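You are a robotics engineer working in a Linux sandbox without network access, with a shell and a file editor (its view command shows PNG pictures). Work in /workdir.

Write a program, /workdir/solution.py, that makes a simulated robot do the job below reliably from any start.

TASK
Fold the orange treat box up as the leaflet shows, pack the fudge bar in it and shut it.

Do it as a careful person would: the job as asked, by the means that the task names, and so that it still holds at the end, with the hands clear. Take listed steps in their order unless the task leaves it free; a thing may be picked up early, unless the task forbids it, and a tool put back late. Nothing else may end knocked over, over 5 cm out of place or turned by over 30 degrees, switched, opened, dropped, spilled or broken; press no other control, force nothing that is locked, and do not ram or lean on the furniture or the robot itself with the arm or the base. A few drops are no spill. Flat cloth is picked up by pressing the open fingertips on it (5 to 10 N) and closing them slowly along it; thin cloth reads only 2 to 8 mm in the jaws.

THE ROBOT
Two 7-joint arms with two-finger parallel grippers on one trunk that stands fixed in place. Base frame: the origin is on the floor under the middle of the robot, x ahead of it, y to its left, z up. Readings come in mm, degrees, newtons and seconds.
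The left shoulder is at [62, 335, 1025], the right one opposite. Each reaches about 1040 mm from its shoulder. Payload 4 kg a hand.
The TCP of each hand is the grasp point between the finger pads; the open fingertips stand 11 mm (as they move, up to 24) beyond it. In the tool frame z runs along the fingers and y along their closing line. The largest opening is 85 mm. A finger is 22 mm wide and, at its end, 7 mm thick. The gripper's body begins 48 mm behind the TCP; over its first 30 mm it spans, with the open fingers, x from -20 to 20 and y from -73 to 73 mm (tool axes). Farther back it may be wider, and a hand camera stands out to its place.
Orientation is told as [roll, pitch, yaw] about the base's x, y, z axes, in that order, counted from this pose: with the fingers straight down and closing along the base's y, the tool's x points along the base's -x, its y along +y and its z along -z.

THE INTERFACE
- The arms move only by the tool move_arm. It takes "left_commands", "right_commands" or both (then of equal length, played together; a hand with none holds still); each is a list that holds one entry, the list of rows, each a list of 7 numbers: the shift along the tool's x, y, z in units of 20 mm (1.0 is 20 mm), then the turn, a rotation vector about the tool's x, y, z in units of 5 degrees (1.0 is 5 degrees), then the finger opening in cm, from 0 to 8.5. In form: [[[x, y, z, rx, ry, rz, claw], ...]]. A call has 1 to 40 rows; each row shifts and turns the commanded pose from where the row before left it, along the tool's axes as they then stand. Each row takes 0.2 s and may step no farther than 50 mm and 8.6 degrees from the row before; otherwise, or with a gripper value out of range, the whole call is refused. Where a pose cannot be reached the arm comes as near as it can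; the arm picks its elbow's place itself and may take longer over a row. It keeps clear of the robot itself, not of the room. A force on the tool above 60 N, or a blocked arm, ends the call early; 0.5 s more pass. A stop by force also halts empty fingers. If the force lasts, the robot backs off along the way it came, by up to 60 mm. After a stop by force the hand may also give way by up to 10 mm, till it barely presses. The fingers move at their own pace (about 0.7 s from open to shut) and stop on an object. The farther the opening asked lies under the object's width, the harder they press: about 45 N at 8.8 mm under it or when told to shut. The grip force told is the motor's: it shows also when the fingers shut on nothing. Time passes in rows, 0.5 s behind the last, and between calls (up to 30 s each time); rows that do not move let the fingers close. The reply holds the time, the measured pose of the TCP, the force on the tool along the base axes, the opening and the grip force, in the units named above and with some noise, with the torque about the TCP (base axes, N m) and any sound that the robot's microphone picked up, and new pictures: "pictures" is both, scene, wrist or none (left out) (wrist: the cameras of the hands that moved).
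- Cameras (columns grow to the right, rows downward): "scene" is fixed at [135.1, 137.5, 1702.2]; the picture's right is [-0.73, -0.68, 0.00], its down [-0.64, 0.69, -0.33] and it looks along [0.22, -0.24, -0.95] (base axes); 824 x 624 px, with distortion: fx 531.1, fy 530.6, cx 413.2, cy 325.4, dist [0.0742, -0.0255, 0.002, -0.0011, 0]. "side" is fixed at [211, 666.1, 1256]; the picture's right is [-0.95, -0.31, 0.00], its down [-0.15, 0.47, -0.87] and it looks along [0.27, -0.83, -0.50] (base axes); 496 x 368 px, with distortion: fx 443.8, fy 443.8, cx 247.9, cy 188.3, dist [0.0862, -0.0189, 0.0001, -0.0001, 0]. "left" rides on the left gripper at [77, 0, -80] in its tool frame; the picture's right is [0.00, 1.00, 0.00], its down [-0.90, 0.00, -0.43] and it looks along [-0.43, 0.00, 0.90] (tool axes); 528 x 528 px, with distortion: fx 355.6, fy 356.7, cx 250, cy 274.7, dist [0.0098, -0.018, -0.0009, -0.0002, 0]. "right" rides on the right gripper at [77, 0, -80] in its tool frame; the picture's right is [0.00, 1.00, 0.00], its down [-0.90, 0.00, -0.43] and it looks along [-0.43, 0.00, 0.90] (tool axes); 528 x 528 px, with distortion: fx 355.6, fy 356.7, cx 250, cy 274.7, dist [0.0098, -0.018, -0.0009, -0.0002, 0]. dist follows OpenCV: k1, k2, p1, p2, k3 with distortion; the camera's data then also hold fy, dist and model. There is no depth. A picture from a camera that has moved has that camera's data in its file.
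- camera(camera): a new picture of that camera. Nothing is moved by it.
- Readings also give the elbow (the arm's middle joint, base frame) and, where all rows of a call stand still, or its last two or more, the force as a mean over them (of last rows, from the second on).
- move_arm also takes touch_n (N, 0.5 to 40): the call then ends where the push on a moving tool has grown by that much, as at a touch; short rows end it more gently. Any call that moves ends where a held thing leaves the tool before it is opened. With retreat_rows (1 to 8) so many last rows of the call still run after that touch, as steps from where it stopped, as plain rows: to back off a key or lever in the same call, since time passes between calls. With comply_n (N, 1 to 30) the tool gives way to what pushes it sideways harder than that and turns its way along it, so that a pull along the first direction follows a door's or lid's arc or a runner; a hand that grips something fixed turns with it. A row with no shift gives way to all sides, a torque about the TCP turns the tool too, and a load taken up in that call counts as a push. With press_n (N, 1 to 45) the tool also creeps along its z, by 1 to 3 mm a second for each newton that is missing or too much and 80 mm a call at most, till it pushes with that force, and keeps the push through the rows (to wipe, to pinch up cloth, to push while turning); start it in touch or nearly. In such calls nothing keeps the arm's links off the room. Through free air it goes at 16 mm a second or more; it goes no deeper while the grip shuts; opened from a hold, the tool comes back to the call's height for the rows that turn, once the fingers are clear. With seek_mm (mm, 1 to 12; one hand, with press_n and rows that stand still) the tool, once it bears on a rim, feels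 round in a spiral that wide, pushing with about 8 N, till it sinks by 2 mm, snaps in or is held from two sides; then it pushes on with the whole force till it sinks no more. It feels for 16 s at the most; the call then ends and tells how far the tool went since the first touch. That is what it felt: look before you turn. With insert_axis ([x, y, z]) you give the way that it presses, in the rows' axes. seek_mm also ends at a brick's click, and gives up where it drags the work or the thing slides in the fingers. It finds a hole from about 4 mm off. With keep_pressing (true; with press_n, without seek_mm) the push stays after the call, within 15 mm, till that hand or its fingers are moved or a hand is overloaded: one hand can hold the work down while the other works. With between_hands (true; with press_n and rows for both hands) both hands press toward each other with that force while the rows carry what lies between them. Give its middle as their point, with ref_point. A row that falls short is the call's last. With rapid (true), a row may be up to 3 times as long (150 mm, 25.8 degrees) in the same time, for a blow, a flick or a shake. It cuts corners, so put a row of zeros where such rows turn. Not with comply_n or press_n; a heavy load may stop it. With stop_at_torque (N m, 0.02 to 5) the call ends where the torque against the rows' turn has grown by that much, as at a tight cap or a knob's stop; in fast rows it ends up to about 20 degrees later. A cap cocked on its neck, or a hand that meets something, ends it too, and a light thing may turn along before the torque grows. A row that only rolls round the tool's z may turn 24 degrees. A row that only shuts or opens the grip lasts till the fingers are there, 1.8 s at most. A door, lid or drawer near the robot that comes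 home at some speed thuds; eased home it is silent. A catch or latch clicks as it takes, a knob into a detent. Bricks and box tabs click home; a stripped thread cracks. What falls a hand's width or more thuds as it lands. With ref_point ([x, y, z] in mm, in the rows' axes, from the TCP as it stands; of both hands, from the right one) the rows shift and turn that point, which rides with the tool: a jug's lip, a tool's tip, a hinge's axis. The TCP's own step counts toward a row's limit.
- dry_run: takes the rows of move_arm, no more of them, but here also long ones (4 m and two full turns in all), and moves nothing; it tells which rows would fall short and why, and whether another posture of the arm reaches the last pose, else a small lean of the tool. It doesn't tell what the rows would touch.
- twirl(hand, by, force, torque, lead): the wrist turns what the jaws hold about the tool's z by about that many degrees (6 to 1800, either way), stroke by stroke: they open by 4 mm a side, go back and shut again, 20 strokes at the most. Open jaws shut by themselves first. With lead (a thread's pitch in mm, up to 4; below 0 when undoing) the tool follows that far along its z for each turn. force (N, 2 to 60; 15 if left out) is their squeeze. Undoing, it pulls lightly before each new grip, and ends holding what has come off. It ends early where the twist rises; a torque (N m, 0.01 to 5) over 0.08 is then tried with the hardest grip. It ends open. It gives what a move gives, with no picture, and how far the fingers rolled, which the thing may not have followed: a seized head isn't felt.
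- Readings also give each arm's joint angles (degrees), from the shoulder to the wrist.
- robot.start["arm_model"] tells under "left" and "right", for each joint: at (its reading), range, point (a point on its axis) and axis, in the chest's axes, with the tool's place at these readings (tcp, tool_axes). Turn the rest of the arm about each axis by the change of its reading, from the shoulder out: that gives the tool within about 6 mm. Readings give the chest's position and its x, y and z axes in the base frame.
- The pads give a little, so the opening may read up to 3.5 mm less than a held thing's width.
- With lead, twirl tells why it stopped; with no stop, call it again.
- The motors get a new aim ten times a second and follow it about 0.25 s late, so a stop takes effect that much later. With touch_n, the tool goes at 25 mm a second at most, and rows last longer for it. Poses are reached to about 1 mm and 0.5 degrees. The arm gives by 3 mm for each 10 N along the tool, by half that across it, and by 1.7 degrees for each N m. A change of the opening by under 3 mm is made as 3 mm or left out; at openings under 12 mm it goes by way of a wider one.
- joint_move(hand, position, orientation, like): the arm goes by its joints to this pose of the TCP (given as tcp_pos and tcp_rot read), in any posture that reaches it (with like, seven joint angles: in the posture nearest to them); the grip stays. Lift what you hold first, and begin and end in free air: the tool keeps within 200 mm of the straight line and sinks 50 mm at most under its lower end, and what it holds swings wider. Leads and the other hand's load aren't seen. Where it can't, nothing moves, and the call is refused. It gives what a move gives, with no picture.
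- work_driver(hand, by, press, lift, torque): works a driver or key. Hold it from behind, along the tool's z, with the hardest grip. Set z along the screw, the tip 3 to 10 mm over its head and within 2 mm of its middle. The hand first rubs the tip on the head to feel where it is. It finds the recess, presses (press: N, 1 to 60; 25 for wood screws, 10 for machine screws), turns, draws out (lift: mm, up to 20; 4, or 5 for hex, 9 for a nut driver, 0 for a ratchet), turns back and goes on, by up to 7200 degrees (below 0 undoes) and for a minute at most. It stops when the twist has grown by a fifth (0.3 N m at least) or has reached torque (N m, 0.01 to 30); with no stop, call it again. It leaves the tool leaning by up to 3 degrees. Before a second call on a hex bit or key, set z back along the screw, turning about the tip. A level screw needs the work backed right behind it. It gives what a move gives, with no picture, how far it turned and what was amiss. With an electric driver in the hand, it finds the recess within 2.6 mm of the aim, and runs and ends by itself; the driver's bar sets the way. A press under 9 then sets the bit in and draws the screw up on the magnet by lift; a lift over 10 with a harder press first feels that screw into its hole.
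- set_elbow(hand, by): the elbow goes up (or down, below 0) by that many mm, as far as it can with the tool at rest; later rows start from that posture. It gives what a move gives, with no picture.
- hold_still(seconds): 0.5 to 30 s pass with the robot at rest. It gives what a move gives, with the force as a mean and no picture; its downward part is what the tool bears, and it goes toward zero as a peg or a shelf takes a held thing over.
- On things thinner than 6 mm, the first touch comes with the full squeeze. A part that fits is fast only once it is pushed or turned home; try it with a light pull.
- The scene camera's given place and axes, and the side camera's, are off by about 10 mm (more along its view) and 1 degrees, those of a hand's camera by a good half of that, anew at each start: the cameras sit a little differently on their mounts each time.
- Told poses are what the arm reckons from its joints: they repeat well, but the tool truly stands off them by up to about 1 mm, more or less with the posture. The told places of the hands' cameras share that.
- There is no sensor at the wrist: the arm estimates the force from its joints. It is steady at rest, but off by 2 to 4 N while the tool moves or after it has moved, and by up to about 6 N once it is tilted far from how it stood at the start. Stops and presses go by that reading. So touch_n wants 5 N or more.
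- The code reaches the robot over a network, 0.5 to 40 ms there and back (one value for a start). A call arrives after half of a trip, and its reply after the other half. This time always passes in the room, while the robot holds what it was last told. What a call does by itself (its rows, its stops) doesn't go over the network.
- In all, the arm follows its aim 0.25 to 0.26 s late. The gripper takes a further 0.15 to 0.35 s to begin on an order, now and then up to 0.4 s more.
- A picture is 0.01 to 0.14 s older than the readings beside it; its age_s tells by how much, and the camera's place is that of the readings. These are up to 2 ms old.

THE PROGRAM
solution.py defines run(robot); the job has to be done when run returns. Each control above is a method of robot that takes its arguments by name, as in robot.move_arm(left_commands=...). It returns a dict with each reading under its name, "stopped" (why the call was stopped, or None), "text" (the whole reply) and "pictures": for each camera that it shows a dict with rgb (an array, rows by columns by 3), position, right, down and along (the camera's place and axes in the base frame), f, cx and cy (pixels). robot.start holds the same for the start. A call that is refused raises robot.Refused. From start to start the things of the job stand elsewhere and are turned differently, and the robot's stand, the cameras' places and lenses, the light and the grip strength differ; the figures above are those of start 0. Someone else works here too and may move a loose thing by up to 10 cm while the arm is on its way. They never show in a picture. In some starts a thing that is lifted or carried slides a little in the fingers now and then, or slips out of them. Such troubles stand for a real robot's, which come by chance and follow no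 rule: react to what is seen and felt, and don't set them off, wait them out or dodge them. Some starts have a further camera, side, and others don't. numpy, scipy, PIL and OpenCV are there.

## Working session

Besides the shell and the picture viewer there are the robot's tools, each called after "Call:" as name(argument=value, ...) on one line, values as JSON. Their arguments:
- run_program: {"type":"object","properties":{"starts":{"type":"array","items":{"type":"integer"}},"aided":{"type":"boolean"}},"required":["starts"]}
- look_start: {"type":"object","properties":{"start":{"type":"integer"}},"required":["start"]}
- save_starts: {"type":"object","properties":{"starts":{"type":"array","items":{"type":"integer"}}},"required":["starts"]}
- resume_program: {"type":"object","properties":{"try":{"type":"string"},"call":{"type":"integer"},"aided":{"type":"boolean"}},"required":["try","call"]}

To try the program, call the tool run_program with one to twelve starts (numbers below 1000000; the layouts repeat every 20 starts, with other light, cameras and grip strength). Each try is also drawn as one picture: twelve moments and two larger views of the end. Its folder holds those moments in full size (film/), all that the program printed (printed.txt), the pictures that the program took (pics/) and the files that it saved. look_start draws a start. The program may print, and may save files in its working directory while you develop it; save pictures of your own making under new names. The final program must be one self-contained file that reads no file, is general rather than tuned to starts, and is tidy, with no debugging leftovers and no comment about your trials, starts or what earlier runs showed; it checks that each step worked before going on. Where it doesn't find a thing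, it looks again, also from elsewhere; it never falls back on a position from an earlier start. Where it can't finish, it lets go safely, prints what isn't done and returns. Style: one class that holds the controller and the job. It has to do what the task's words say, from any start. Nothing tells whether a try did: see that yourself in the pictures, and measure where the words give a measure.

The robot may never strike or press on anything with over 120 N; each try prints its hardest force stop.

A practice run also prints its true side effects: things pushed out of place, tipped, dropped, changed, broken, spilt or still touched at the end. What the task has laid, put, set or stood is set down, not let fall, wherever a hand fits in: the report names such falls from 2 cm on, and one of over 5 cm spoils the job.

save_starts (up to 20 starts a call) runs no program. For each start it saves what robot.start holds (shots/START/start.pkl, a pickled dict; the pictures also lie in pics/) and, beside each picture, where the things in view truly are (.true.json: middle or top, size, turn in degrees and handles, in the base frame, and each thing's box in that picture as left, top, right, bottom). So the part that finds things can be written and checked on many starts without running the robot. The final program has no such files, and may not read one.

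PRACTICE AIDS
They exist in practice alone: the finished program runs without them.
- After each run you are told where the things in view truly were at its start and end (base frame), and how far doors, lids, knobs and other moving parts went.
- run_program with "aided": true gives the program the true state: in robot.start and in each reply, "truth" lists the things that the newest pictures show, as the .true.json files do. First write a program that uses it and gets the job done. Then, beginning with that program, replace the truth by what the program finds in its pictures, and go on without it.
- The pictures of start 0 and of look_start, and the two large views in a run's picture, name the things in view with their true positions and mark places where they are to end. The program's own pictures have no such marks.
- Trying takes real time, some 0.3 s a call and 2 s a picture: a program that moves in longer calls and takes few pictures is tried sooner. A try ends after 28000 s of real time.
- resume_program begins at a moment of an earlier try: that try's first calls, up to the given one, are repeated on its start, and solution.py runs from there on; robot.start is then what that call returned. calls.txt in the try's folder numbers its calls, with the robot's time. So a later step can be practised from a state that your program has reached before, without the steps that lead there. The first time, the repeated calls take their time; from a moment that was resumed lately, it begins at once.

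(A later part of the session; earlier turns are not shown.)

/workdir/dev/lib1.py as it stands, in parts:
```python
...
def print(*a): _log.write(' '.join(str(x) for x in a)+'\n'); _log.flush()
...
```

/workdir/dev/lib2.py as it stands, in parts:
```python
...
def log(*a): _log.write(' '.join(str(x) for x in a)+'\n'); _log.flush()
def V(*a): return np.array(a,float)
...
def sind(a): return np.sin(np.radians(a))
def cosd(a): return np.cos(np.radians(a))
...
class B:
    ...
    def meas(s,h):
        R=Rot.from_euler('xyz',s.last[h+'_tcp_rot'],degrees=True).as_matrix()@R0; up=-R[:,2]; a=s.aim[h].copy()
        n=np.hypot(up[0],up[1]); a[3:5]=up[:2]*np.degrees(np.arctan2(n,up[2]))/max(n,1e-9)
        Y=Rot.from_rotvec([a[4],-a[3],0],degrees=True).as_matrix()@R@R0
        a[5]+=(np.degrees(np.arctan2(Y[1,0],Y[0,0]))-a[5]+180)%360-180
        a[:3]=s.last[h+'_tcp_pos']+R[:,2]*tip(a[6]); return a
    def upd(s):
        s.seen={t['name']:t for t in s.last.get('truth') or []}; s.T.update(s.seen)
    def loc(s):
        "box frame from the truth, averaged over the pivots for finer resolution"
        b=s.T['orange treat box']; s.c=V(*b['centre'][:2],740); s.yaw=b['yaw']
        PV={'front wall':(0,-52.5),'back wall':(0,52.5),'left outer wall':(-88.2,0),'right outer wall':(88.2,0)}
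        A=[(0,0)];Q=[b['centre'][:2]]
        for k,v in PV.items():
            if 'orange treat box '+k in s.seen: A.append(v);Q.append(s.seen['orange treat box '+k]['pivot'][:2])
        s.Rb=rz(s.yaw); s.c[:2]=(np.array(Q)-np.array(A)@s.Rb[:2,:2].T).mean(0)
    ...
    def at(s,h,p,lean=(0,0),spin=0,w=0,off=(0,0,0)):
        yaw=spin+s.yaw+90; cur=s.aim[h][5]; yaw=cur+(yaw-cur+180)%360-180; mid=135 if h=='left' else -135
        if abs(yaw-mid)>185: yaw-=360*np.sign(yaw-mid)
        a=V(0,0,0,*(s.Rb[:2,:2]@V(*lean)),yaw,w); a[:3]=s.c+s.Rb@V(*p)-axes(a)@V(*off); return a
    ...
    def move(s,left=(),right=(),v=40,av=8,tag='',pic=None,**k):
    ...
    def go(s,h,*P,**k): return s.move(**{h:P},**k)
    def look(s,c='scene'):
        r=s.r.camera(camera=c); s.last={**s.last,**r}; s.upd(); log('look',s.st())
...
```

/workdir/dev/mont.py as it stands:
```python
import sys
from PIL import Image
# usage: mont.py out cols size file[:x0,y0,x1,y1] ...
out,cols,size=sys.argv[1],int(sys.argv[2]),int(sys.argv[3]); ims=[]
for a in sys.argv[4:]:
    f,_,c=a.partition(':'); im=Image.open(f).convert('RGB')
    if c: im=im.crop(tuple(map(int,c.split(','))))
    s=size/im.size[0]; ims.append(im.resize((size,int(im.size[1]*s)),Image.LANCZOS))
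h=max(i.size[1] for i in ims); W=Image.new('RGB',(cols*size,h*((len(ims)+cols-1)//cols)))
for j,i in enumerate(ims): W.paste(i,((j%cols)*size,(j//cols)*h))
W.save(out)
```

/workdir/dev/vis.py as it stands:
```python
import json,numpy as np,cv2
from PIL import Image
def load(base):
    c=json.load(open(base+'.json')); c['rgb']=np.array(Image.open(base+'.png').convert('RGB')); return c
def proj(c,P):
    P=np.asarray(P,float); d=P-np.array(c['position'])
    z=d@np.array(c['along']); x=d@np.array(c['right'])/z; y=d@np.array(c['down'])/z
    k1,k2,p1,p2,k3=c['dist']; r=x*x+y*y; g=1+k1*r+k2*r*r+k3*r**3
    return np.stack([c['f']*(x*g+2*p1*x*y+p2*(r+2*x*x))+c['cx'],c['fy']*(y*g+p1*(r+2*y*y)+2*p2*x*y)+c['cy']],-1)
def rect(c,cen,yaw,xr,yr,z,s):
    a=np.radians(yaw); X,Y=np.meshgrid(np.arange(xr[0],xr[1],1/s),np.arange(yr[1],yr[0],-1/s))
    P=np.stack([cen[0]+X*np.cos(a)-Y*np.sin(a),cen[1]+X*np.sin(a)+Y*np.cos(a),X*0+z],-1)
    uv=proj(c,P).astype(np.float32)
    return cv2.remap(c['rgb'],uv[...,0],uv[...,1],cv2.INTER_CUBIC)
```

```bash
cd /workdir && ls && cat dev/lib2.py && cat dev/e.py && cat dev/lg.sh
```

```text
dev
pics
runs
shots
solution.py
start0
import numpy as np
from scipy.spatial.transform import Rotation as Rot
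np.set_printoptions(precision=1,suppress=True,linewidth=200)
R0=np.diag([-1.,1,-1]); H=('left','right')
_log=open('log.txt','w')
def log(*a): _log.write(' '.join(str(x) for x in a)+'\n'); _log.flush()
def V(*a): return np.array(a,float)
def rz(a): return Rot.from_euler('z',a,degrees=True).as_matrix()
def tip(w): return 11+np.sqrt(57.5**2-(w/2-5.5)**2)-44
def sind(a): return np.sin(np.radians(a))
def cosd(a): return np.cos(np.radians(a))
def axes(a): return Rot.from_rotvec([-a[4],a[3],0],degrees=True).as_matrix()@rz(a[5])@R0
def tcp(a): return a[:3]-axes(a)[:,2]*tip(a[6])
SH={'front wall':'F','back wall':'B','left front ear':'lfe','left back ear':'lbe','right front ear':'rfe','right back ear':'rbe','left outer wall':'LO','left wall top':'LT','left inner wall':'LI','right outer wall':'RO','right wall top':'RT','right inner wall':'RI','lid':'lid','left lid wing':'lw','right lid wing':'rw','tuck flap':'tuck'}
def spheres(a):
    w=a[6]/2;t=tip(a[6]);S=[]
    for s in(-1,1):
        for x in(-6,6): S+=[(x,s*(w+5),t-d,5.5) for d in(6,16,26,36)]
        k=np.array([s*(w+22),t-50]);e=np.array([s*(55+w*.15),-65-w*.5])
        S+=[(0,s*(w+8),t-44,13)]+[(x,*(k+(e-k)*u),9) for u in(0,.33,.66,1) for x in(-8,8)]
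    S+=[(0,0,-68,22),(0,-22,-80,22),(0,22,-80,22),(0,0,-120,39),(0,0,-150,39),(0,0,-190,40),(0,0,-230,44),(0,0,-270,48),(0,0,-310,52),(-42,0,-94,16),(-42,0,-112,16),(80,0,-100,22),(55,0,-115,8)]+[(60,y,-155,22) for y in(-28,0,28)]
    S=np.array(S); return tcp(a)+S[:,:3]@axes(a).T,S[:,3]
def gap(a,b):
    (P,r),(Q,s)=spheres(a),spheres(b); return (np.linalg.norm(P[:,None]-Q[None],axis=2)-r[:,None]-s[None]).min()
class B:
    def __init__(s,robot):
        s.r=robot; s.last=robot.start; s.n=0; s.aim={}; s.T={}; s.upd()
        for h in H:
            j=s.last[h+'_joint angles']; s.aim[h]=V(0,0,0,0,0,0,min(85,round(s.last[h+'_width'])))
            s.aim[h][5]=(145 if h=='left' else -139)-j[6]
            s.aim[h]=s.meas(h)
    def meas(s,h):
        R=Rot.from_euler('xyz',s.last[h+'_tcp_rot'],degrees=True).as_matrix()@R0; up=-R[:,2]; a=s.aim[h].copy()
        n=np.hypot(up[0],up[1]); a[3:5]=up[:2]*np.degrees(np.arctan2(n,up[2]))/max(n,1e-9)
        Y=Rot.from_rotvec([a[4],-a[3],0],degrees=True).as_matrix()@R@R0
        a[5]+=(np.degrees(np.arctan2(Y[1,0],Y[0,0]))-a[5]+180)%360-180
        a[:3]=s.last[h+'_tcp_pos']+R[:,2]*tip(a[6]); return a
    def upd(s):
        s.seen={t['name']:t for t in s.last.get('truth') or []}; s.T.update(s.seen)
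    def loc(s):
        "box frame from the truth, averaged over the pivots for finer resolution"
        b=s.T['orange treat box']; s.c=V(*b['centre'][:2],740); s.yaw=b['yaw']
        PV={'front wall':(0,-52.5),'back wall':(0,52.5),'left outer wall':(-88.2,0),'right outer wall':(88.2,0)}
        A=[(0,0)];Q=[b['centre'][:2]]
        for k,v in PV.items():
            if 'orange treat box '+k in s.seen: A.append(v);Q.append(s.seen['orange treat box '+k]['pivot'][:2])
        s.Rb=rz(s.yaw); s.c[:2]=(np.array(Q)-np.array(A)@s.Rb[:2,:2].T).mean(0)
    def ang(s,k): return s.T['orange treat box '+{v:n for n,v in SH.items()}[k]]['now']
    def st(s):
        b=s.seen.get('orange treat box')
        if b: d=s.Rb.T@(b['centre']-s.c)
        return (f"box[{d[0]:.0f} {d[1]:.0f} {d[2]:.0f}] {(b['yaw']-s.yaw+180)%360-180:.0f} t{b['tilt']} " if b else '')+' '.join(f"{v}={s.seen['orange treat box '+k]['now']:.0f}" for k,v in SH.items() if 'orange treat box '+k in s.seen and abs(s.seen['orange treat box '+k]['now'])>1.5)
    def at(s,h,p,lean=(0,0),spin=0,w=0,off=(0,0,0)):
        yaw=spin+s.yaw+90; cur=s.aim[h][5]; yaw=cur+(yaw-cur+180)%360-180; mid=135 if h=='left' else -135
        if abs(yaw-mid)>185: yaw-=360*np.sign(yaw-mid)
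        a=V(0,0,0,*(s.Rb[:2,:2]@V(*lean)),yaw,w); a[:3]=s.c+s.Rb@V(*p)-axes(a)@V(*off); return a
    def up(s,h,dz,w=None):
        a=s.aim[h].copy(); a[2]+=dz
        if w is not None: a[6]=w
        return a
    def move(s,left=(),right=(),v=40,av=8,tag='',pic=None,**k):
        paths={h:list(p) for h,p in zip(H,(left,right)) if len(p)}
        n=max(map(len,paths.values())); seq={h:[s.aim[h]] for h in paths}
        for i in range(n):
            ends={h:(seq[h][-1],P[min(i,len(P)-1)]) for h,P in paths.items()}
            m=int(np.ceil(max(max(1,np.linalg.norm(b[:3]-a[:3])/v,(np.linalg.norm(b[3:5]-a[3:5])+abs(b[5]-a[5]))/av) for a,b in ends.values())))
            for h,(a,b) in ends.items():
                for j in range(1,m+1): seq[h].append(a+(b-a)*j/m)
        rows={h:[[float(x) for x in(*(axes(a).T@(tcp(b)-tcp(a))/20),*(Rot.from_matrix(axes(a).T@axes(b)).as_rotvec(degrees=True)/5),b[6]/10)] for a,b in zip(S,S[1:])] for h,S in seq.items()}
        N=len(next(iter(rows.values())))
        g=min(gap(*[seq[h][i] if h in seq else s.aim[h] for h in H]) for i in range(1,N+1))
        low=min((lambda P,r:(P[:,2]-r)[r>6].min())(*spheres(a)) for S in seq.values() for a in S)-740
        for i in range(0,N,40):
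            kk=dict(k)
            if i+40>=N and pic: kk['pictures']=pic
            s.last=s.r.move_arm(**{h+'_commands':[rows[h][i:i+40]] for h in rows},**kk); s.n+=1
            if s.last['stopped']: break
        s.upd(); out=f'{s.n} {tag} '
        for h in H:
            F=s.Rb.T@s.last[h+'_wrist_force']
            if h in paths:
                s.aim[h]=seq[h][min(N,i+40)].copy(); m=s.meas(h); e=m-s.aim[h]
                out+=f"{h[0].upper()} e{s.Rb.T@e[:3]} r{np.linalg.norm(e[3:6]):.1f} F{np.round(F).astype(int)} w{s.last[h+'_width']:.0f} "
                if s.last['stopped'] or 'press_n' in k or 'out of reach' in s.last['text']: s.aim[h]=m
            elif np.linalg.norm(F)>6: out+=f"({h[0]} F{np.round(F).astype(int)}) "
        extra=[l for l in s.last['text'].split('\n') if not any(l.startswith(x) for x in('time','left_','right_','chest','left joints allow','right joints allow'))]
        log(out,f'GAP{g:.0f}' if g<15 else '',f'LOW{low:.0f}' if low<5 else '','|',s.st() if pic else '',*extra)
        return s.last
    def go(s,h,*P,**k): return s.move(**{h:P},**k)
    def look(s,c='scene'):
        r=s.r.camera(camera=c); s.last={**s.last,**r}; s.upd(); log('look',s.st())
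L,R='left','right'
def run(robot):
    b=B(robot); b.loc()
    hold=lambda z:b.at(L,(122,-18,z),(45,0),0)
    X=45
    lift=lambda y,z,l=3,x=X:b.at(R,(x,y,z),(0,l),0,0,(11,0,0))
    b.move([b.at(L,(122,-150,200),(0,0),180),hold(100)],[lift(256,200),lift(256,60)])
    b.move([hold(15)],[lift(256,15,0)]); b.move([hold(-3)],[lift(252,-1,0)],v=4,tag='hold')
    pen=3.5
    b.go(R,lift(246-pen,-0.5,0),v=3,tag='push',pic='wrist')
    r=193.5-pen; a0=0
    for a in (4,10,16,24,32,45):
        b.go(R,*[lift(52.5+r*cosd(t),r*sind(t),0) for t in np.linspace(a0,a,4)[1:]],v=10,tag=f'a{a}',pic='wrist'); a0=a
    b.go(R,lift(52.5+(r+15)*cosd(a),(r+15)*sind(a),0),lift(270,150,0),tag='rel',pic='wrist')
#!/bin/bash
d=$(ls -d /workdir/runs/* | sort -V | tail -${2:-1} | head -1); echo $d; grep -E "${1:-.}" $d/log.txt | sed 's/\.0,/,/g; s/\.0\]/]/g; s/  */ /g; s/\[ /[/g' | cut -c1-${3:-220}
```

```bash
cd /workdir && ls runs runs/012 && cat runs/012/calls.txt | head -30 && cat dev/kin.py dev/vis.py dev/mont.py
```

```text
runs:
002_start0
003_start13
004_start13
005_start13
006_start13
007_start13
008_start13
009_start13
010_start13
011_start13
012_start1ls: cannot access 'runs/012': No such file or directory
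```

```bash
cd /workdir && ls runs/012_start1 && cat runs/012_start1/calls.txt | cut -c1-200 | head -30 && cat runs/012_start1/log.txt | cut -c1-250; cat dev/kin.py dev/vis.py dev/mont.py
```

```text
calls.txt
film
film.png
log.txt
pics
printed.txt
solution.py
1 3.0 s move_arm
2 8.4 s move_arm
3 9.7 s move_arm
4 11.2 s move_arm
5 12.5 s move_arm
6 13.7 s move_arm
7 14.8 s move_arm
8 15.9 s move_arm
9 17.1 s move_arm
10 18.2 s move_arm
11 19.9 s move_arm
12 21.1 s move_arm
2  L e[ -23.7 -262.3   59.6] r115.5 F[-1 -1  0] w0 R e[ -38.5 -129.9  103.1] r165.7 F[1 1 2] w0    | 
3  L e[ -25.3 -273.7   60.4] r115.7 F[0 1 0] w0 R e[ -39.5 -133.   103.9] r166.1 F[-1  0 -1] w0    | 
4 hold L e[ -25.9 -275.9   60.9] r115.7 F[1 1 0] w0 R e[ -38.9 -126.5  103.3] r166.1 F[0 0 2] w0    | 
5 push R e[ -36.1 -107.5  102.6] r166.1 F[ 0 -1  0] w0    | box[-0 0 1] 0 t0 
6 a4 R e[ -36.3 -105.9  102.8] r166.2 F[-1  1 -1] w0    | box[-0 0 1] 0 t0 
7 a10 R e[-35.3 -99.8 102.2] r166.1 F[ 2  0 -1] w0    | box[-0 0 1] 0 t0 
8 a16 R e[-33.5 -89.  101.7] r166.1 F[ 1  1 -2] w0    | box[-0 0 1] 0 t0 
9 a24 R e[-31.2 -69.8 100.9] r166.1 F[-1  0 -1] w0    | box[-0 0 1] 0 t0 
10 a32 R e[-27.6 -43.2 100.5] r166.1 F[ 1  0 -2] w0    | box[-0 0 1] 0 t0 
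11 a45 R e[-20.3  11.3  98.4] r166.1 F[-1  0 -1] w0    | box[-0 0 1] 0 t0 
12 rel R e[ -40.7 -151.6  103.9] r166.2 F[-1  1  0] w0    | box[-0 0 1] 0 t0 
import numpy as np,pickle
from scipy.spatial.transform import Rotation as Rot
AM=pickle.load(open('/workdir/shots/0/start.pkl','rb'))['arm_model']
def rod(a,t):
    K=np.array([[0,-a[2],a[1]],[a[2],0,-a[0]],[-a[1],a[0],0]]); return np.eye(3)+np.sin(t)*K+(1-np.cos(t))*K@K
class Arm:
    def __init__(s,h):
        m=AM[h]; s.q0=np.radians(m['at']); s.lim=np.radians(m['range']); s.P=np.array(m['point'])+[0,0,1025]
        s.A=np.array(m['axis']); s.A/=np.linalg.norm(s.A,axis=1)[:,None]; s.t=np.array(m['tcp'])+[0,0,1025]; s.T=np.array(m['tool_axes']).T
    def fk(s,q):
        R=np.eye(3);t=np.zeros(3);P=[];A=[]
        for i in range(7):
            P.append(R@s.P[i]+t);A.append(R@s.A[i]); r=rod(s.A[i],q[i]-s.q0[i]); t=t+R@(s.P[i]-r@s.P[i]); R=R@r
        return R@s.t+t,R@s.T,np.array(P),np.array(A)
    def ik(s,p,R,q,it=60,null=0.3):
        mid=s.lim.mean(1);half=(s.lim[:,1]-s.lim[:,0])/2
        for k in range(it):
            t,T,P,A=s.fk(q); e=np.r_[(p-t)/300,Rot.from_matrix(R@T.T).as_rotvec()]
            J=np.vstack([np.cross(A,t-P).T/300,A.T]); Ji=J.T@np.linalg.inv(J@J.T+1e-4*np.eye(6))
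            u=(q-mid)/half; g=-np.sign(u)*np.abs(u)**7*(null if k<it-8 else 0)
            d=Ji@e+(np.eye(7)-Ji@J)@g; d*=min(1,0.3/np.abs(d).max()); q=np.clip(q+d,s.lim[:,0],s.lim[:,1])
        t,T,P,A=s.fk(q)
        return q,np.linalg.norm(p-t)+300*Rot.from_matrix(R@T.T).magnitude()
import json,numpy as np,cv2
from PIL import Image
def load(base):
    c=json.load(open(base+'.json')); c['rgb']=np.array(Image.open(base+'.png').convert('RGB')); return c
def proj(c,P):
    P=np.asarray(P,float); d=P-np.array(c['position'])
    z=d@np.array(c['along']); x=d@np.array(c['right'])/z; y=d@np.array(c['down'])/z
    k1,k2,p1,p2,k3=c['dist']; r=x*x+y*y; g=1+k1*r+k2*r*r+k3*r**3
    return np.stack([c['f']*(x*g+2*p1*x*y+p2*(r+2*x*x))+c['cx'],c['fy']*(y*g+p1*(r+2*y*y)+2*p2*x*y)+c['cy']],-1)
def rect(c,cen,yaw,xr,yr,z,s):
    a=np.radians(yaw); X,Y=np.meshgrid(np.arange(xr[0],xr[1],1/s),np.arange(yr[1],yr[0],-1/s))
    P=np.stack([cen[0]+X*np.cos(a)-Y*np.sin(a),cen[1]+X*np.sin(a)+Y*np.cos(a),X*0+z],-1)
    uv=proj(c,P).astype(np.float32)
    return cv2.remap(c['rgb'],uv[...,0],uv[...,1],cv2.INTER_CUBIC)
import sys
from PIL import Image
# usage: mont.py out cols size file[:x0,y0,x1,y1] ...
out,cols,size=sys.argv[1],int(sys.argv[2]),int(sys.argv[3]); ims=[]
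for a in sys.argv[4:]:
    f,_,c=a.partition(':'); im=Image.open(f).convert('RGB')
    if c: im=im.crop(tuple(map(int,c.split(','))))
    s=size/im.size[0]; ims.append(im.resize((size,int(im.size[1]*s)),Image.LANCZOS))
h=max(i.size[1] for i in ims); W=Image.new('RGB',(cols*size,h*((len(ims)+cols-1)//cols)))
for j,i in enumerate(ims): W.paste(i,((j%cols)*size,(j//cols)*h))
W.save(out)
```

View /workdir/start0/pics/000_scene.png

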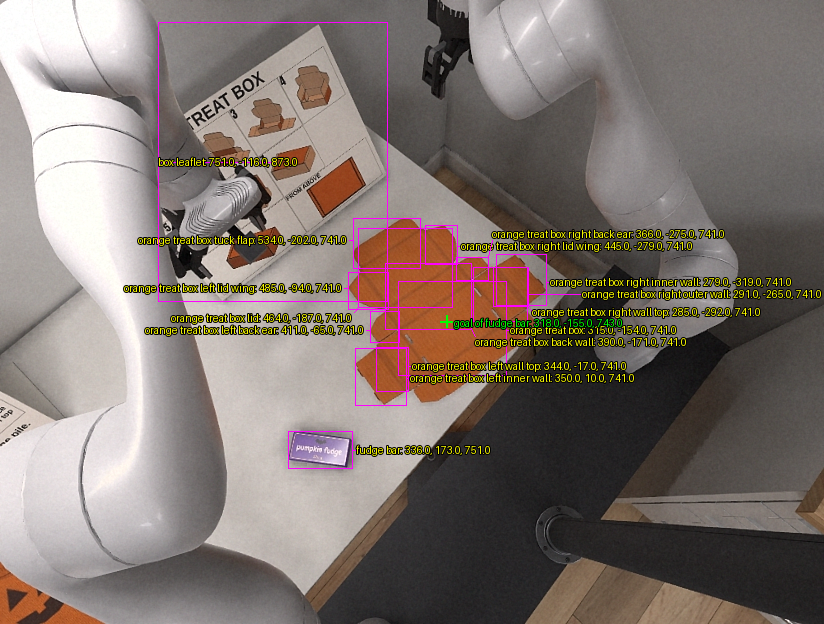

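```bash
cd /workdir && python3 -c "
import pickle,json
s=pickle.load(open('shots/1/start.pkl','rb'))
print(s['text'][:1500])
import glob
t=json.load(open(glob.glob('shots/1/*scene*.true.json')[0] if glob.glob('shots/1/*scene*.true.json') else glob.glob('shots/1/pics/*scene*.true.json')[0]))
for x in (t if isinstance(t,list) else t['things'])[:5]: print(x)
print(s['arm_model']['left']['range'],s['arm_model']['right']['range'])
"; cat runs/012_start1/printed.txt | head; ls shots/1 shots/1/pics; nproc; free -g
```

```text
time: 0.0
left_tcp_pos: [457.9, 292.5, 1019.0]
left_tcp_rot: [-0.1, 0.0, -0.1]
left_wrist_force: [0.0, 0.0, 0.0]
left_moment: [0.0, 0.0, 0.0]
left_width: 85.3
left_grasp_force: 0.1
left_joint angles: [132.8, -48.5, 80.1, 96.8, 47.6, 92.7, 125.6]
left_elbow: [279.1, 551.0, 1308.1]
right_tcp_pos: [446.4, -109.6, 1070.4]
right_tcp_rot: [0.0, 0.0, 0.0]
right_wrist_force: [0.0, 0.0, 0.0]
right_moment: [0.0, 0.0, 0.0]
right_width: 85.3
right_grasp_force: 0.1
right_joint angles: [11.7, 20.7, -26.4, 78.8, 9.1, 82.6, 142.2]
right_elbow: [203.9, -306.0, 1419.2]
chest position: [-0.1, -0.1, 1024.7]
chest axes: [[1.0, -0.0002, 0.0], [0.0002, 1.0, 0.0], [0.0, 0.0, 1.0]]
{'name': 'orange treat box', 'centre': [427.0, -17.0, 741.0], 'size': [176.0, 105.0, 3.0], 'yaw': -173.0, 'tilt': 0, 'foot_top_z': [740.0, 743.0], 'box': [417, 327, 508, 468]}
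{'name': 'fudge bar', 'centre': [330.0, 290.0, 751.0], 'size': [100.0, 48.0, 22.0], 'yaw': 151.0, 'tilt': 0, 'foot_top_z': [740.0, 762.0], 'box': [162, 379, 250, 468]}
{'name': 'orange treat box inside', 'top': [427.0, -21.0, 743.0], 'size': [132.0, 78.0], 'yaw': -173.0}
{'name': 'orange treat box back wall', 'centre': [436.0, -94.0, 741.0], 'moves': 'turns', 'axis': [-0.99, -0.12, 0.0], 'pivot': [433.0, -69.0, 741.0], 'now': -0.0, 'shut_open': [90.0, 0.0], 'box': [503, 334, 546, 469]}
{'name': 'orange treat box lid', 'centre': [446.0, -168.0, 741.0], 'moves': 'turns', 'axis': [-0.99, -0.12, 0.0], 'pivot': [439.0, -118.0, 741.0], 'now': -0.0, 'shut_open': [90.0, 0.0], 'box': [544, 342, 628, 468]}
[[-175.0, 175.0], [-126.0, 126.0], [-175.0, 175.0], [2.0, 145.0], [-175.0, 175.0], [-117.0, 117.0], [-175.0, 175.0]] [[-175.0, 175.0], [-126.0, 126.0], [-175.0, 175.0], [2.0, 145.0], [-175.0, 175.0], [-117.0, 117.0], [-175.0, 175.0]]
shots/1:
pics
start.pkl

shots/1/pics:
000_left.json
000_left.png
000_left.true.json
000_right.json
000_right.png
000_right.true.json
000_scene.json
000_scene.png
000_scene.true.json
000_side.json
000_side.png
000_side.true.json
2
               total        used        free      shared  buff/cache   available
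Mem:               3           0           3           0           0           3
Swap:              0           0           0
```

View /workdir/runs/012_start1/film.png

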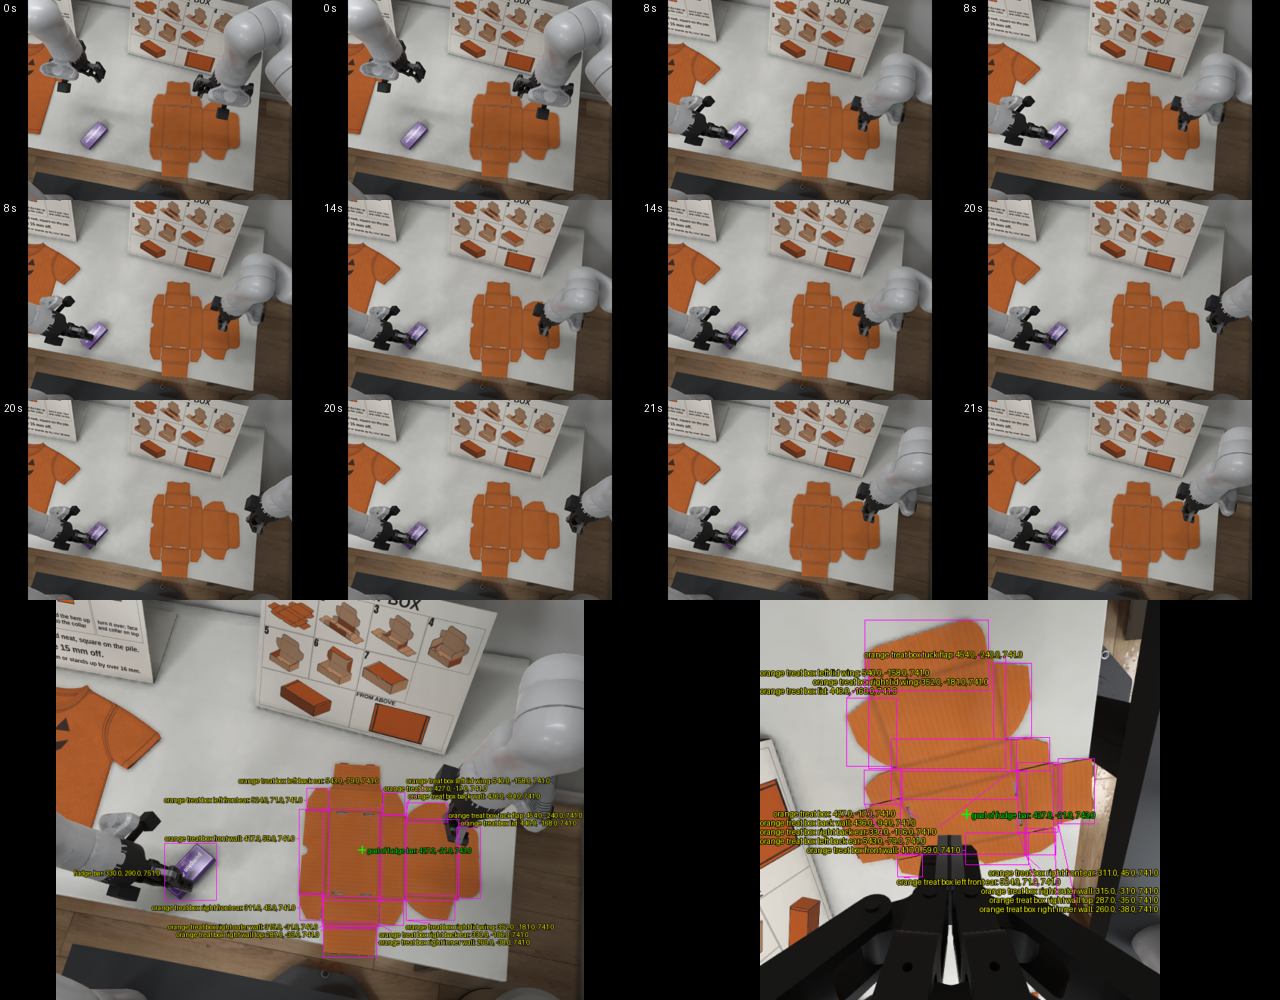

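```bash
cd /workdir && python3 -c "
import pickle,numpy as np
np.set_printoptions(precision=0,suppress=True,linewidth=200)
for i in range(20):
    s=pickle.load(open(f'shots/{i}/start.pkl','rb'))
    print(i,*[f\"{np.array(s[h+'_tcp_pos'])} {np.array(s[h+'_joint angles'])}\" for h in('left','right')])
s=pickle.load(open('shots/0/start.pkl','rb'))
np.set_printoptions(precision=2)
for h in('left','right'):
    m=s['arm_model'][h]; print(np.array(m['point']).round().tolist(),np.array(m['axis'])[0])
" | sed 's/\. / /g; s/\.\]/]/g; s/  */ /g'
```

```text
0 [ 541 55 1078] [ 23 36 -16 52 9 94 145] [ 557 -423 984] [ 25 41 67 80 -38 83 -139]
1 [ 458 292 1019] [133 -48 80 97 48 93 126] [ 446 -110 1070] [ 12 21 -26 79 9 83 142]
2 [ 539 68 1069] [ 18 35 -24 56 14 91 143] [ 444 -388 1039] [ 38 17 61 96 -16 76 -154]
3 [522 149 976] [ 4 32 -29 81 16 72 146] [ 447 -309 1067] [-48 34 -88 89 34 90 141]
4 [ 449 102 1031] [ 8 24 -34 83 13 77 138] [ 488 -393 1027] [ 33 26 64 90 -24 79 -147]
5 [ 488 238 1014] [ -9 22 -30 88 12 73 157] [ 486 -242 1071] [-28 31 -68 80 29 88 142]
6 [ 435 150 1081] [ -0 18 -36 82 10 83 144] [ 458 -291 1071] [-43 33 -83 86 33 89 142]
7 [ 449 102 1049] [ 9 23 -32 81 12 80 139] [ 496 -223 1041] [-23 32 -63 82 28 83 141]
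8 [ 456 60 1007] [ 20 27 -23 81 11 74 137] [ 505 -372 980] [ 29 28 53 93 -24 71 -152]
9 [497 220 980] [-19 32 -53 89 27 72 142] [ 515 -173 984] [ -8 33 -44 83 23 74 141]
10 [536 88 999] [ 12 36 -29 69 17 79 141] [ 464 -284 1028] [-42 38 -84 91 38 85 135]
11 [ 533 103 1012] [ 8 35 -33 70 18 80 141] [ 506 -338 1026] [ 41 30 67 88 -28 81 -152]
12 [ 451 91 1060] [ 17 22 -22 78 8 81 142] [ 443 -314 1072] [-50 34 -89 89 34 90 142]
13 [ 415 197 1078] [ -3 11 -28 89 6 81 154] [ 512 -182 1008] [-10 32 -48 81 24 77 142]
14 [ 447 105 1038] [ 13 22 -25 83 9 77 142] [ 510 -365 990] [ 39 37 75 91 -37 80 -140]
15 [ 529 124 1001] [ 7 33 -30 74 16 77 144] [ 497 -422 998] [ 23 27 52 91 -22 73 -147]
16 [459 18 977] [ 28 31 -16 79 9 71 135] [ 494 -416 990] [ 22 26 50 92 -21 72 -148]
17 [ 524 143 1009] [ -1 33 -40 76 21 78 142] [ 498 -380 994] [ 27 26 50 92 -20 72 -153]
18 [ 440 131 1047] [ 6 20 -30 85 10 78 143] [ 454 -298 1065] [-45 34 -85 88 34 89 141]
19 [ 529 125 1010] [ 5 33 -33 73 18 79 143] [ 476 -408 1024] [ 26 22 52 92 -18 75 -151]
[[60.0, 330.0, -128.0], [62.0, 335.0, 0.0], [178.0, 293.0, 171.0], [288.0, 240.0, 342.0], [454.0, 116.0, 356.0], [541.0, 55.0, 363.0], [541.0, 55.0, 196.0]] [ 0 0 -1]
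[[60.0, -330.0, -128.0], [62.0, -335.0, 0.0], [191.0, -283.0, 158.0], [320.0, -221.0, 312.0], [478.0, -354.0, 282.0], [557.0, -423.0, 269.0], [557.0, -423.0, 102.0]] [0 0 1]
```

```bash
cd /workdir
python3 - <<'E'
s=open('dev/lib2.py').read()
a=s.index("class B:"); b=s.index("    def meas")
s=s[:a]+'''SHO={'left':V(62,335),'right':V(62,-335)}
def neutral(h,p):
    d=p[:2]-SHO[h]; return np.degrees(np.arctan2(d[1],d[0]))+(180 if h=='left' else -180)
class B:
    def __init__(s,robot):
        s.r=robot; s.last=robot.start; s.n=0; s.aim={}; s.T={}; s.upd(); fresh=s.last['time']<0.1
        for h,k in zip(H,(1,-1)):
            if fresh:
                s.last=robot.joint_move(hand=h,position=[400,k*200,1020],orientation=[0,0,k*150],like=[0,20,-25,88,10,74,0]); s.n+=1
            j=s.last[h+'_joint angles']; s.aim[h]=V(0,0,0,0,0,0,min(85,round(s.last[h+'_width'])))
            s.aim[h][5]=neutral(h,V(*s.last[h+'_tcp_pos']))-k*j[6]
            s.aim[h]=s.meas(h); log(h,s.aim[h],V(*j))
'''+s[b:]
s=s.replace("""        yaw=spin+s.yaw+90; cur=s.aim[h][5]; yaw=cur+(yaw-cur+180)%360-180; mid=135 if h=='left' else -135
        if abs(yaw-mid)>185: yaw-=360*np.sign(yaw-mid)
""","""        mid=neutral(h,s.c+s.Rb@V(*p)); yaw=mid+(spin+s.yaw+90-mid+180)%360-180
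""")
s=s.replace("            if s.last['stopped']: break","            if s.last['stopped'] or 'out of reach' in s.last['text']: break")
s=s.replace("""out+=f"{h[0].upper()} e""","""j=V(*s.last[h+'_joint angles']); out+=f'J{np.round(j).astype(int)} ' if (np.abs(j)>V(165,118,165,138,165,109,165)).any() else ''
                out+=f"{h[0].upper()} e""")
open('dev/lib2.py','w').write(s)
E
cat > dev/e.py <<'E'
L,R='left','right'
def run(robot):
    b=B(robot); b.loc()
    # drag test with two open fingertips
    d=lambda z,p=(0,30),sp=90:b.at(L,(*p,z),(0,0),sp,70)
    b.go(L,d(150),d(15)); b.go(L,d(1),v=4,tag='press',pic='both')
    b.go(L,d(1,sp=120),av=4,tag='turn30',pic='both')
    b.go(L,d(1,(0,70),sp=120),v=10,tag='shift40',pic='both')
    b.go(L,d(1,(0,70),sp=83),av=4,tag='turn-37',pic='both')
    b.go(L,d(100,(0,70),sp=83),tag='up',pic='both')
E
cat > dev/mk.sh <<'E'
#!/bin/bash
cd /workdir; cat dev/lib2.py dev/e.py > solution.py; python3 -m py_compile solution.py && echo ok
E
chmod +x dev/mk.sh; dev/mk.sh
```

```text
ok
```

Call:
run_program(starts=[1], aided=true)

```text
start 1: the program ran to its end; ended at 28 s after 8 calls; force stops 0; side effects: none; picture: runs/013_start1/film.png
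truly, at the start (base frame, mm): orange treat box middle [427.0, -17.0, 741.0], turned -173.0 degrees; fudge bar middle [330.0, 290.0, 751.0], turned 151.0 degrees; orange treat box inside top [427.0, -21.0, 743.0], turned -173.0 degrees; orange treat box back wall middle [436.0, -94.0, 741.0], turned to -0.0 degrees (shut 90.0, open 0.0); orange treat box lid middle [446.0, -168.0, 741.0], turned to -0.0 degrees (shut 90.0, open 0.0); orange treat box left back ear middle [543.0, -79.0, 741.0], turned to 0.0 degrees (shut 90.0, open 0.0); orange treat box left lid wing middle [540.0, -158.0, 741.0], turned to 0.0 degrees (shut 90.0, open 0.0); orange treat box right back ear middle [330.0, -106.0, 741.0], turned to 0.0 degrees (shut 90.0, open 0.0); orange treat box right lid wing middle [352.0, -181.0, 741.0], turned to 0.0 degrees (shut 90.0, open 0.0); orange treat box tuck flap middle [454.0, -240.0, 741.0], turned to -0.0 degrees (shut 90.0, open 0.0); orange treat box left outer wall middle [539.0, -3.0, 741.0], turned to -0.0 degrees (shut 90.0, open 0.0); orange treat box left front ear middle [524.0, 71.0, 741.0], turned to -0.0 degrees (shut 90.0, open 0.0); orange treat box right outer wall middle [315.0, -31.0, 741.0], turned to -0.0 degrees (shut 90.0, open 0.0); orange treat box front wall middle [417.0, 59.0, 741.0], turned to 0.0 degrees (shut 90.0, open 0.0); orange treat box left wall top middle [567.0, 0.0, 741.0], turned to 0.0 degrees (shut 90.0, open 0.0); orange treat box right wall top middle [287.0, -35.0, 741.0], turned to -0.0 degrees (shut 90.0, open 0.0)
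truly, at the end (base frame, mm): orange treat box middle [432.0, -43.0, 742.0], turned -173.0 degrees; fudge bar middle [330.0, 290.0, 751.0], turned 151.0 degrees; orange treat box inside top [432.0, -47.0, 743.0], turned -173.0 degrees; orange treat box back wall middle [441.0, -120.0, 741.0], turned to -0.0 degrees (shut 90.0, open 0.0); orange treat box lid middle [450.0, -195.0, 742.0], turned to 0.0 degrees (shut 90.0, open 0.0); orange treat box right back ear middle [334.0, -131.0, 742.0], turned to 0.0 degrees (shut 90.0, open 0.0); orange treat box left back ear middle [547.0, -106.0, 742.0], turned to 0.0 degrees (shut 90.0, open 0.0); orange treat box front wall middle [423.0, 33.0, 742.0], turned to 0.0 degrees (shut 90.0, open 0.0); orange treat box right outer wall middle [320.0, -57.0, 742.0], turned to 0.0 degrees (shut 90.0, open 0.0); orange treat box left outer wall middle [544.0, -30.0, 742.0], turned to 0.0 degrees (shut 90.0, open 0.0); orange treat box right lid wing middle [356.0, -207.0, 742.0], turned to 0.0 degrees (shut 90.0, open 0.0); orange treat box left lid wing middle [544.0, -185.0, 742.0], turned to 0.0 degrees (shut 90.0, open 0.0); orange treat box right wall top middle [292.0, -60.0, 742.0], turned to 0.0 degrees (shut 90.0, open 0.0); orange treat box left wall top middle [572.0, -27.0, 742.0], turned to 0.0 degrees (shut 90.0, open 0.0); orange treat box right front ear middle [316.0, 19.0, 742.0], turned to 0.0 degrees (shut 90.0, open 0.0); orange treat box left front ear middle [530.0, 44.0, 742.0], turned to 0.0 degrees (shut 90.0, open 0.0)
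truly, parts that move: orange treat box back wall turns from 90 (shut) to 0 (open) degrees: -0 at the start, -0 to -0 on the way, -0 at the end; orange treat box lid turns from 90 (shut) to 0 (open) degrees: -0 at the start, -0 to -0 on the way, 0 at the end; orange treat box left back ear turns from 90 (shut) to 0 (open) degrees: 0 at the start, 0 to 0 on the way, 0 at the end; orange treat box left lid wing turns from 90 (shut) to 0 (open) degrees: 0 at the start, 0 to 0 on the way, 0 at the end; orange treat box right back ear turns from 90 (shut) to 0 (open) degrees: 0 at the start, 0 to 0 on the way, 0 at the end; orange treat box right lid wing turns from 90 (shut) to 0 (open) degrees: 0 at the start, 0 to 0 on the way, 0 at the end; orange treat box tuck flap turns from 90 (shut) to 0 (open) degrees: -0 at the start, -0 to -0 on the way, -0 at the end; orange treat box left outer wall turns from 90 (shut) to 0 (open) degrees: -0 at the start, -0 to -0 on the way, 0 at the end
```

```bash
cd /workdir && dev/lg.sh
```

```text
/workdir/runs/013_start1
left [400.4 200.2 1009. 0.1 -0.1 149.7 85. ] [0.4 11.1 -24.3 100.2 4.9 69.8 4.2]
right [400. -199.6 1009. -0. -0.1 -149.8 85. ] [-1.2 11.1 -26.2 100.4 5.1 69.6 3.9]
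3 L e[-0.9 0.5 0.2] r0.3 F[0 1 1] w70 | 
4 press L e[-1.9 0.6 2.3] r0.3 F[-1 -1 4] w70 | box[-0 0 1] 0 t0 
5 turn30 L e[-1.3 0.8 2.1] r0.1 F[0 1 4] w70 | box[1 1 1] 1 t0 
6 shift40 L e[-1.6 0.2 2.2] r0.3 F[0 -2 1] w70 | box[3 28 2] 1 t0 
7 turn-37 L e[-1.1 1.5 2.1] r0.5 F[2 1 4] w70 | box[-2 26 1] 0 t0 
8 up L e[-1.4 0.7 1.3] r0.4 F[0 1 0] w70 GAP-14 | box[-2 26 2] 0 t0 
```

```bash
cd /workdir
cat > dev/e.py <<'E'
L,R='left','right'
def W(h,p,yaw,w=0,lean=(0,0)): return V(p[0],p[1],740+p[2],*lean,yaw,w)
def arc(a0,a1,step=6): return np.linspace(a0,a1,int(np.ceil(abs(a1-a0)/step))+1)[1:]
def run(robot):
    b=B(robot); b.loc(); C=V(400,-60)
    def turn(by):
        b.look(); b.loc(); c=(b.c+b.Rb@V(0,30,0))[:2]
        def P(h,u,z):
            a=90+by*(u-.5); k=1 if h==L else -1
            return W(h,(*(c+(C-c)*u+k*100*V(cosd(a),sind(a))),z),k*180)
        b.move([P(L,0,120),P(L,0,12)],[P(R,0,120),P(R,0,12)])
        b.move([P(L,0,-1)],[P(R,0,-1)],v=5,tag='press')
        U=np.linspace(0,1,int(abs(by)/5)+3)[1:]
        b.move([P(L,u,-1) for u in U],[P(R,u,-1) for u in U],v=12,tag=f'turn{by}',pic='both')
        b.move([P(L,1,120)],[P(R,1,120)],tag='up')
    turn(80); b.look(); b.loc(); log(b.c,b.yaw); turn((180-b.yaw+180)%360-180); b.look(); b.loc(); log(b.c,b.yaw)
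    # front wall
    hold=lambda z:b.at(R,(0,14,z),(0,40),-90)
    lift=lambda y,z,l=0:b.at(L,(0,y,z),(0,-l),180,50,(11,0,0))
    b.move([lift(-130,120),lift(-112,15)],[hold(120),hold(20)])
    b.move([lift(-106,-0.5)],[hold(-12)],v=4,tag='hold')
    pen=13; P=[lift(-101.5+pen/2,-0.5),lift(-101.5+pen,-0.5)]
    for t in arc(0,60,8):
        r=49-pen*max(0,1-t/45); P.append(lift(-52.5-r*cosd(t),r*sind(t)-0.5-max(0,t-35)*.3))
    b.go(L,*P,v=10,tag='lift60',pic='both')
    for a0,a1 in((60,100),(100,140),(140,168)):
        b.go(L,*[lift(-52.5-38*cosd(t)-1.5*sind(t),1.4+38*sind(t)-1.5*cosd(t),min(30,(t-60)*.5)) for t in arc(a0,a1,8)],v=10,tag=f'f{a1}',pic='both')
    b.go(L,lift(-40,40,30),lift(-90,90,10),lift(-130,150,0),v=15,tag='rel',pic='both')
    b.go(R,hold(20),b.at(R,(0,100,150),(0,0),-90),tag='off',pic='both')
E
dev/mk.sh
```

```text
ok
```

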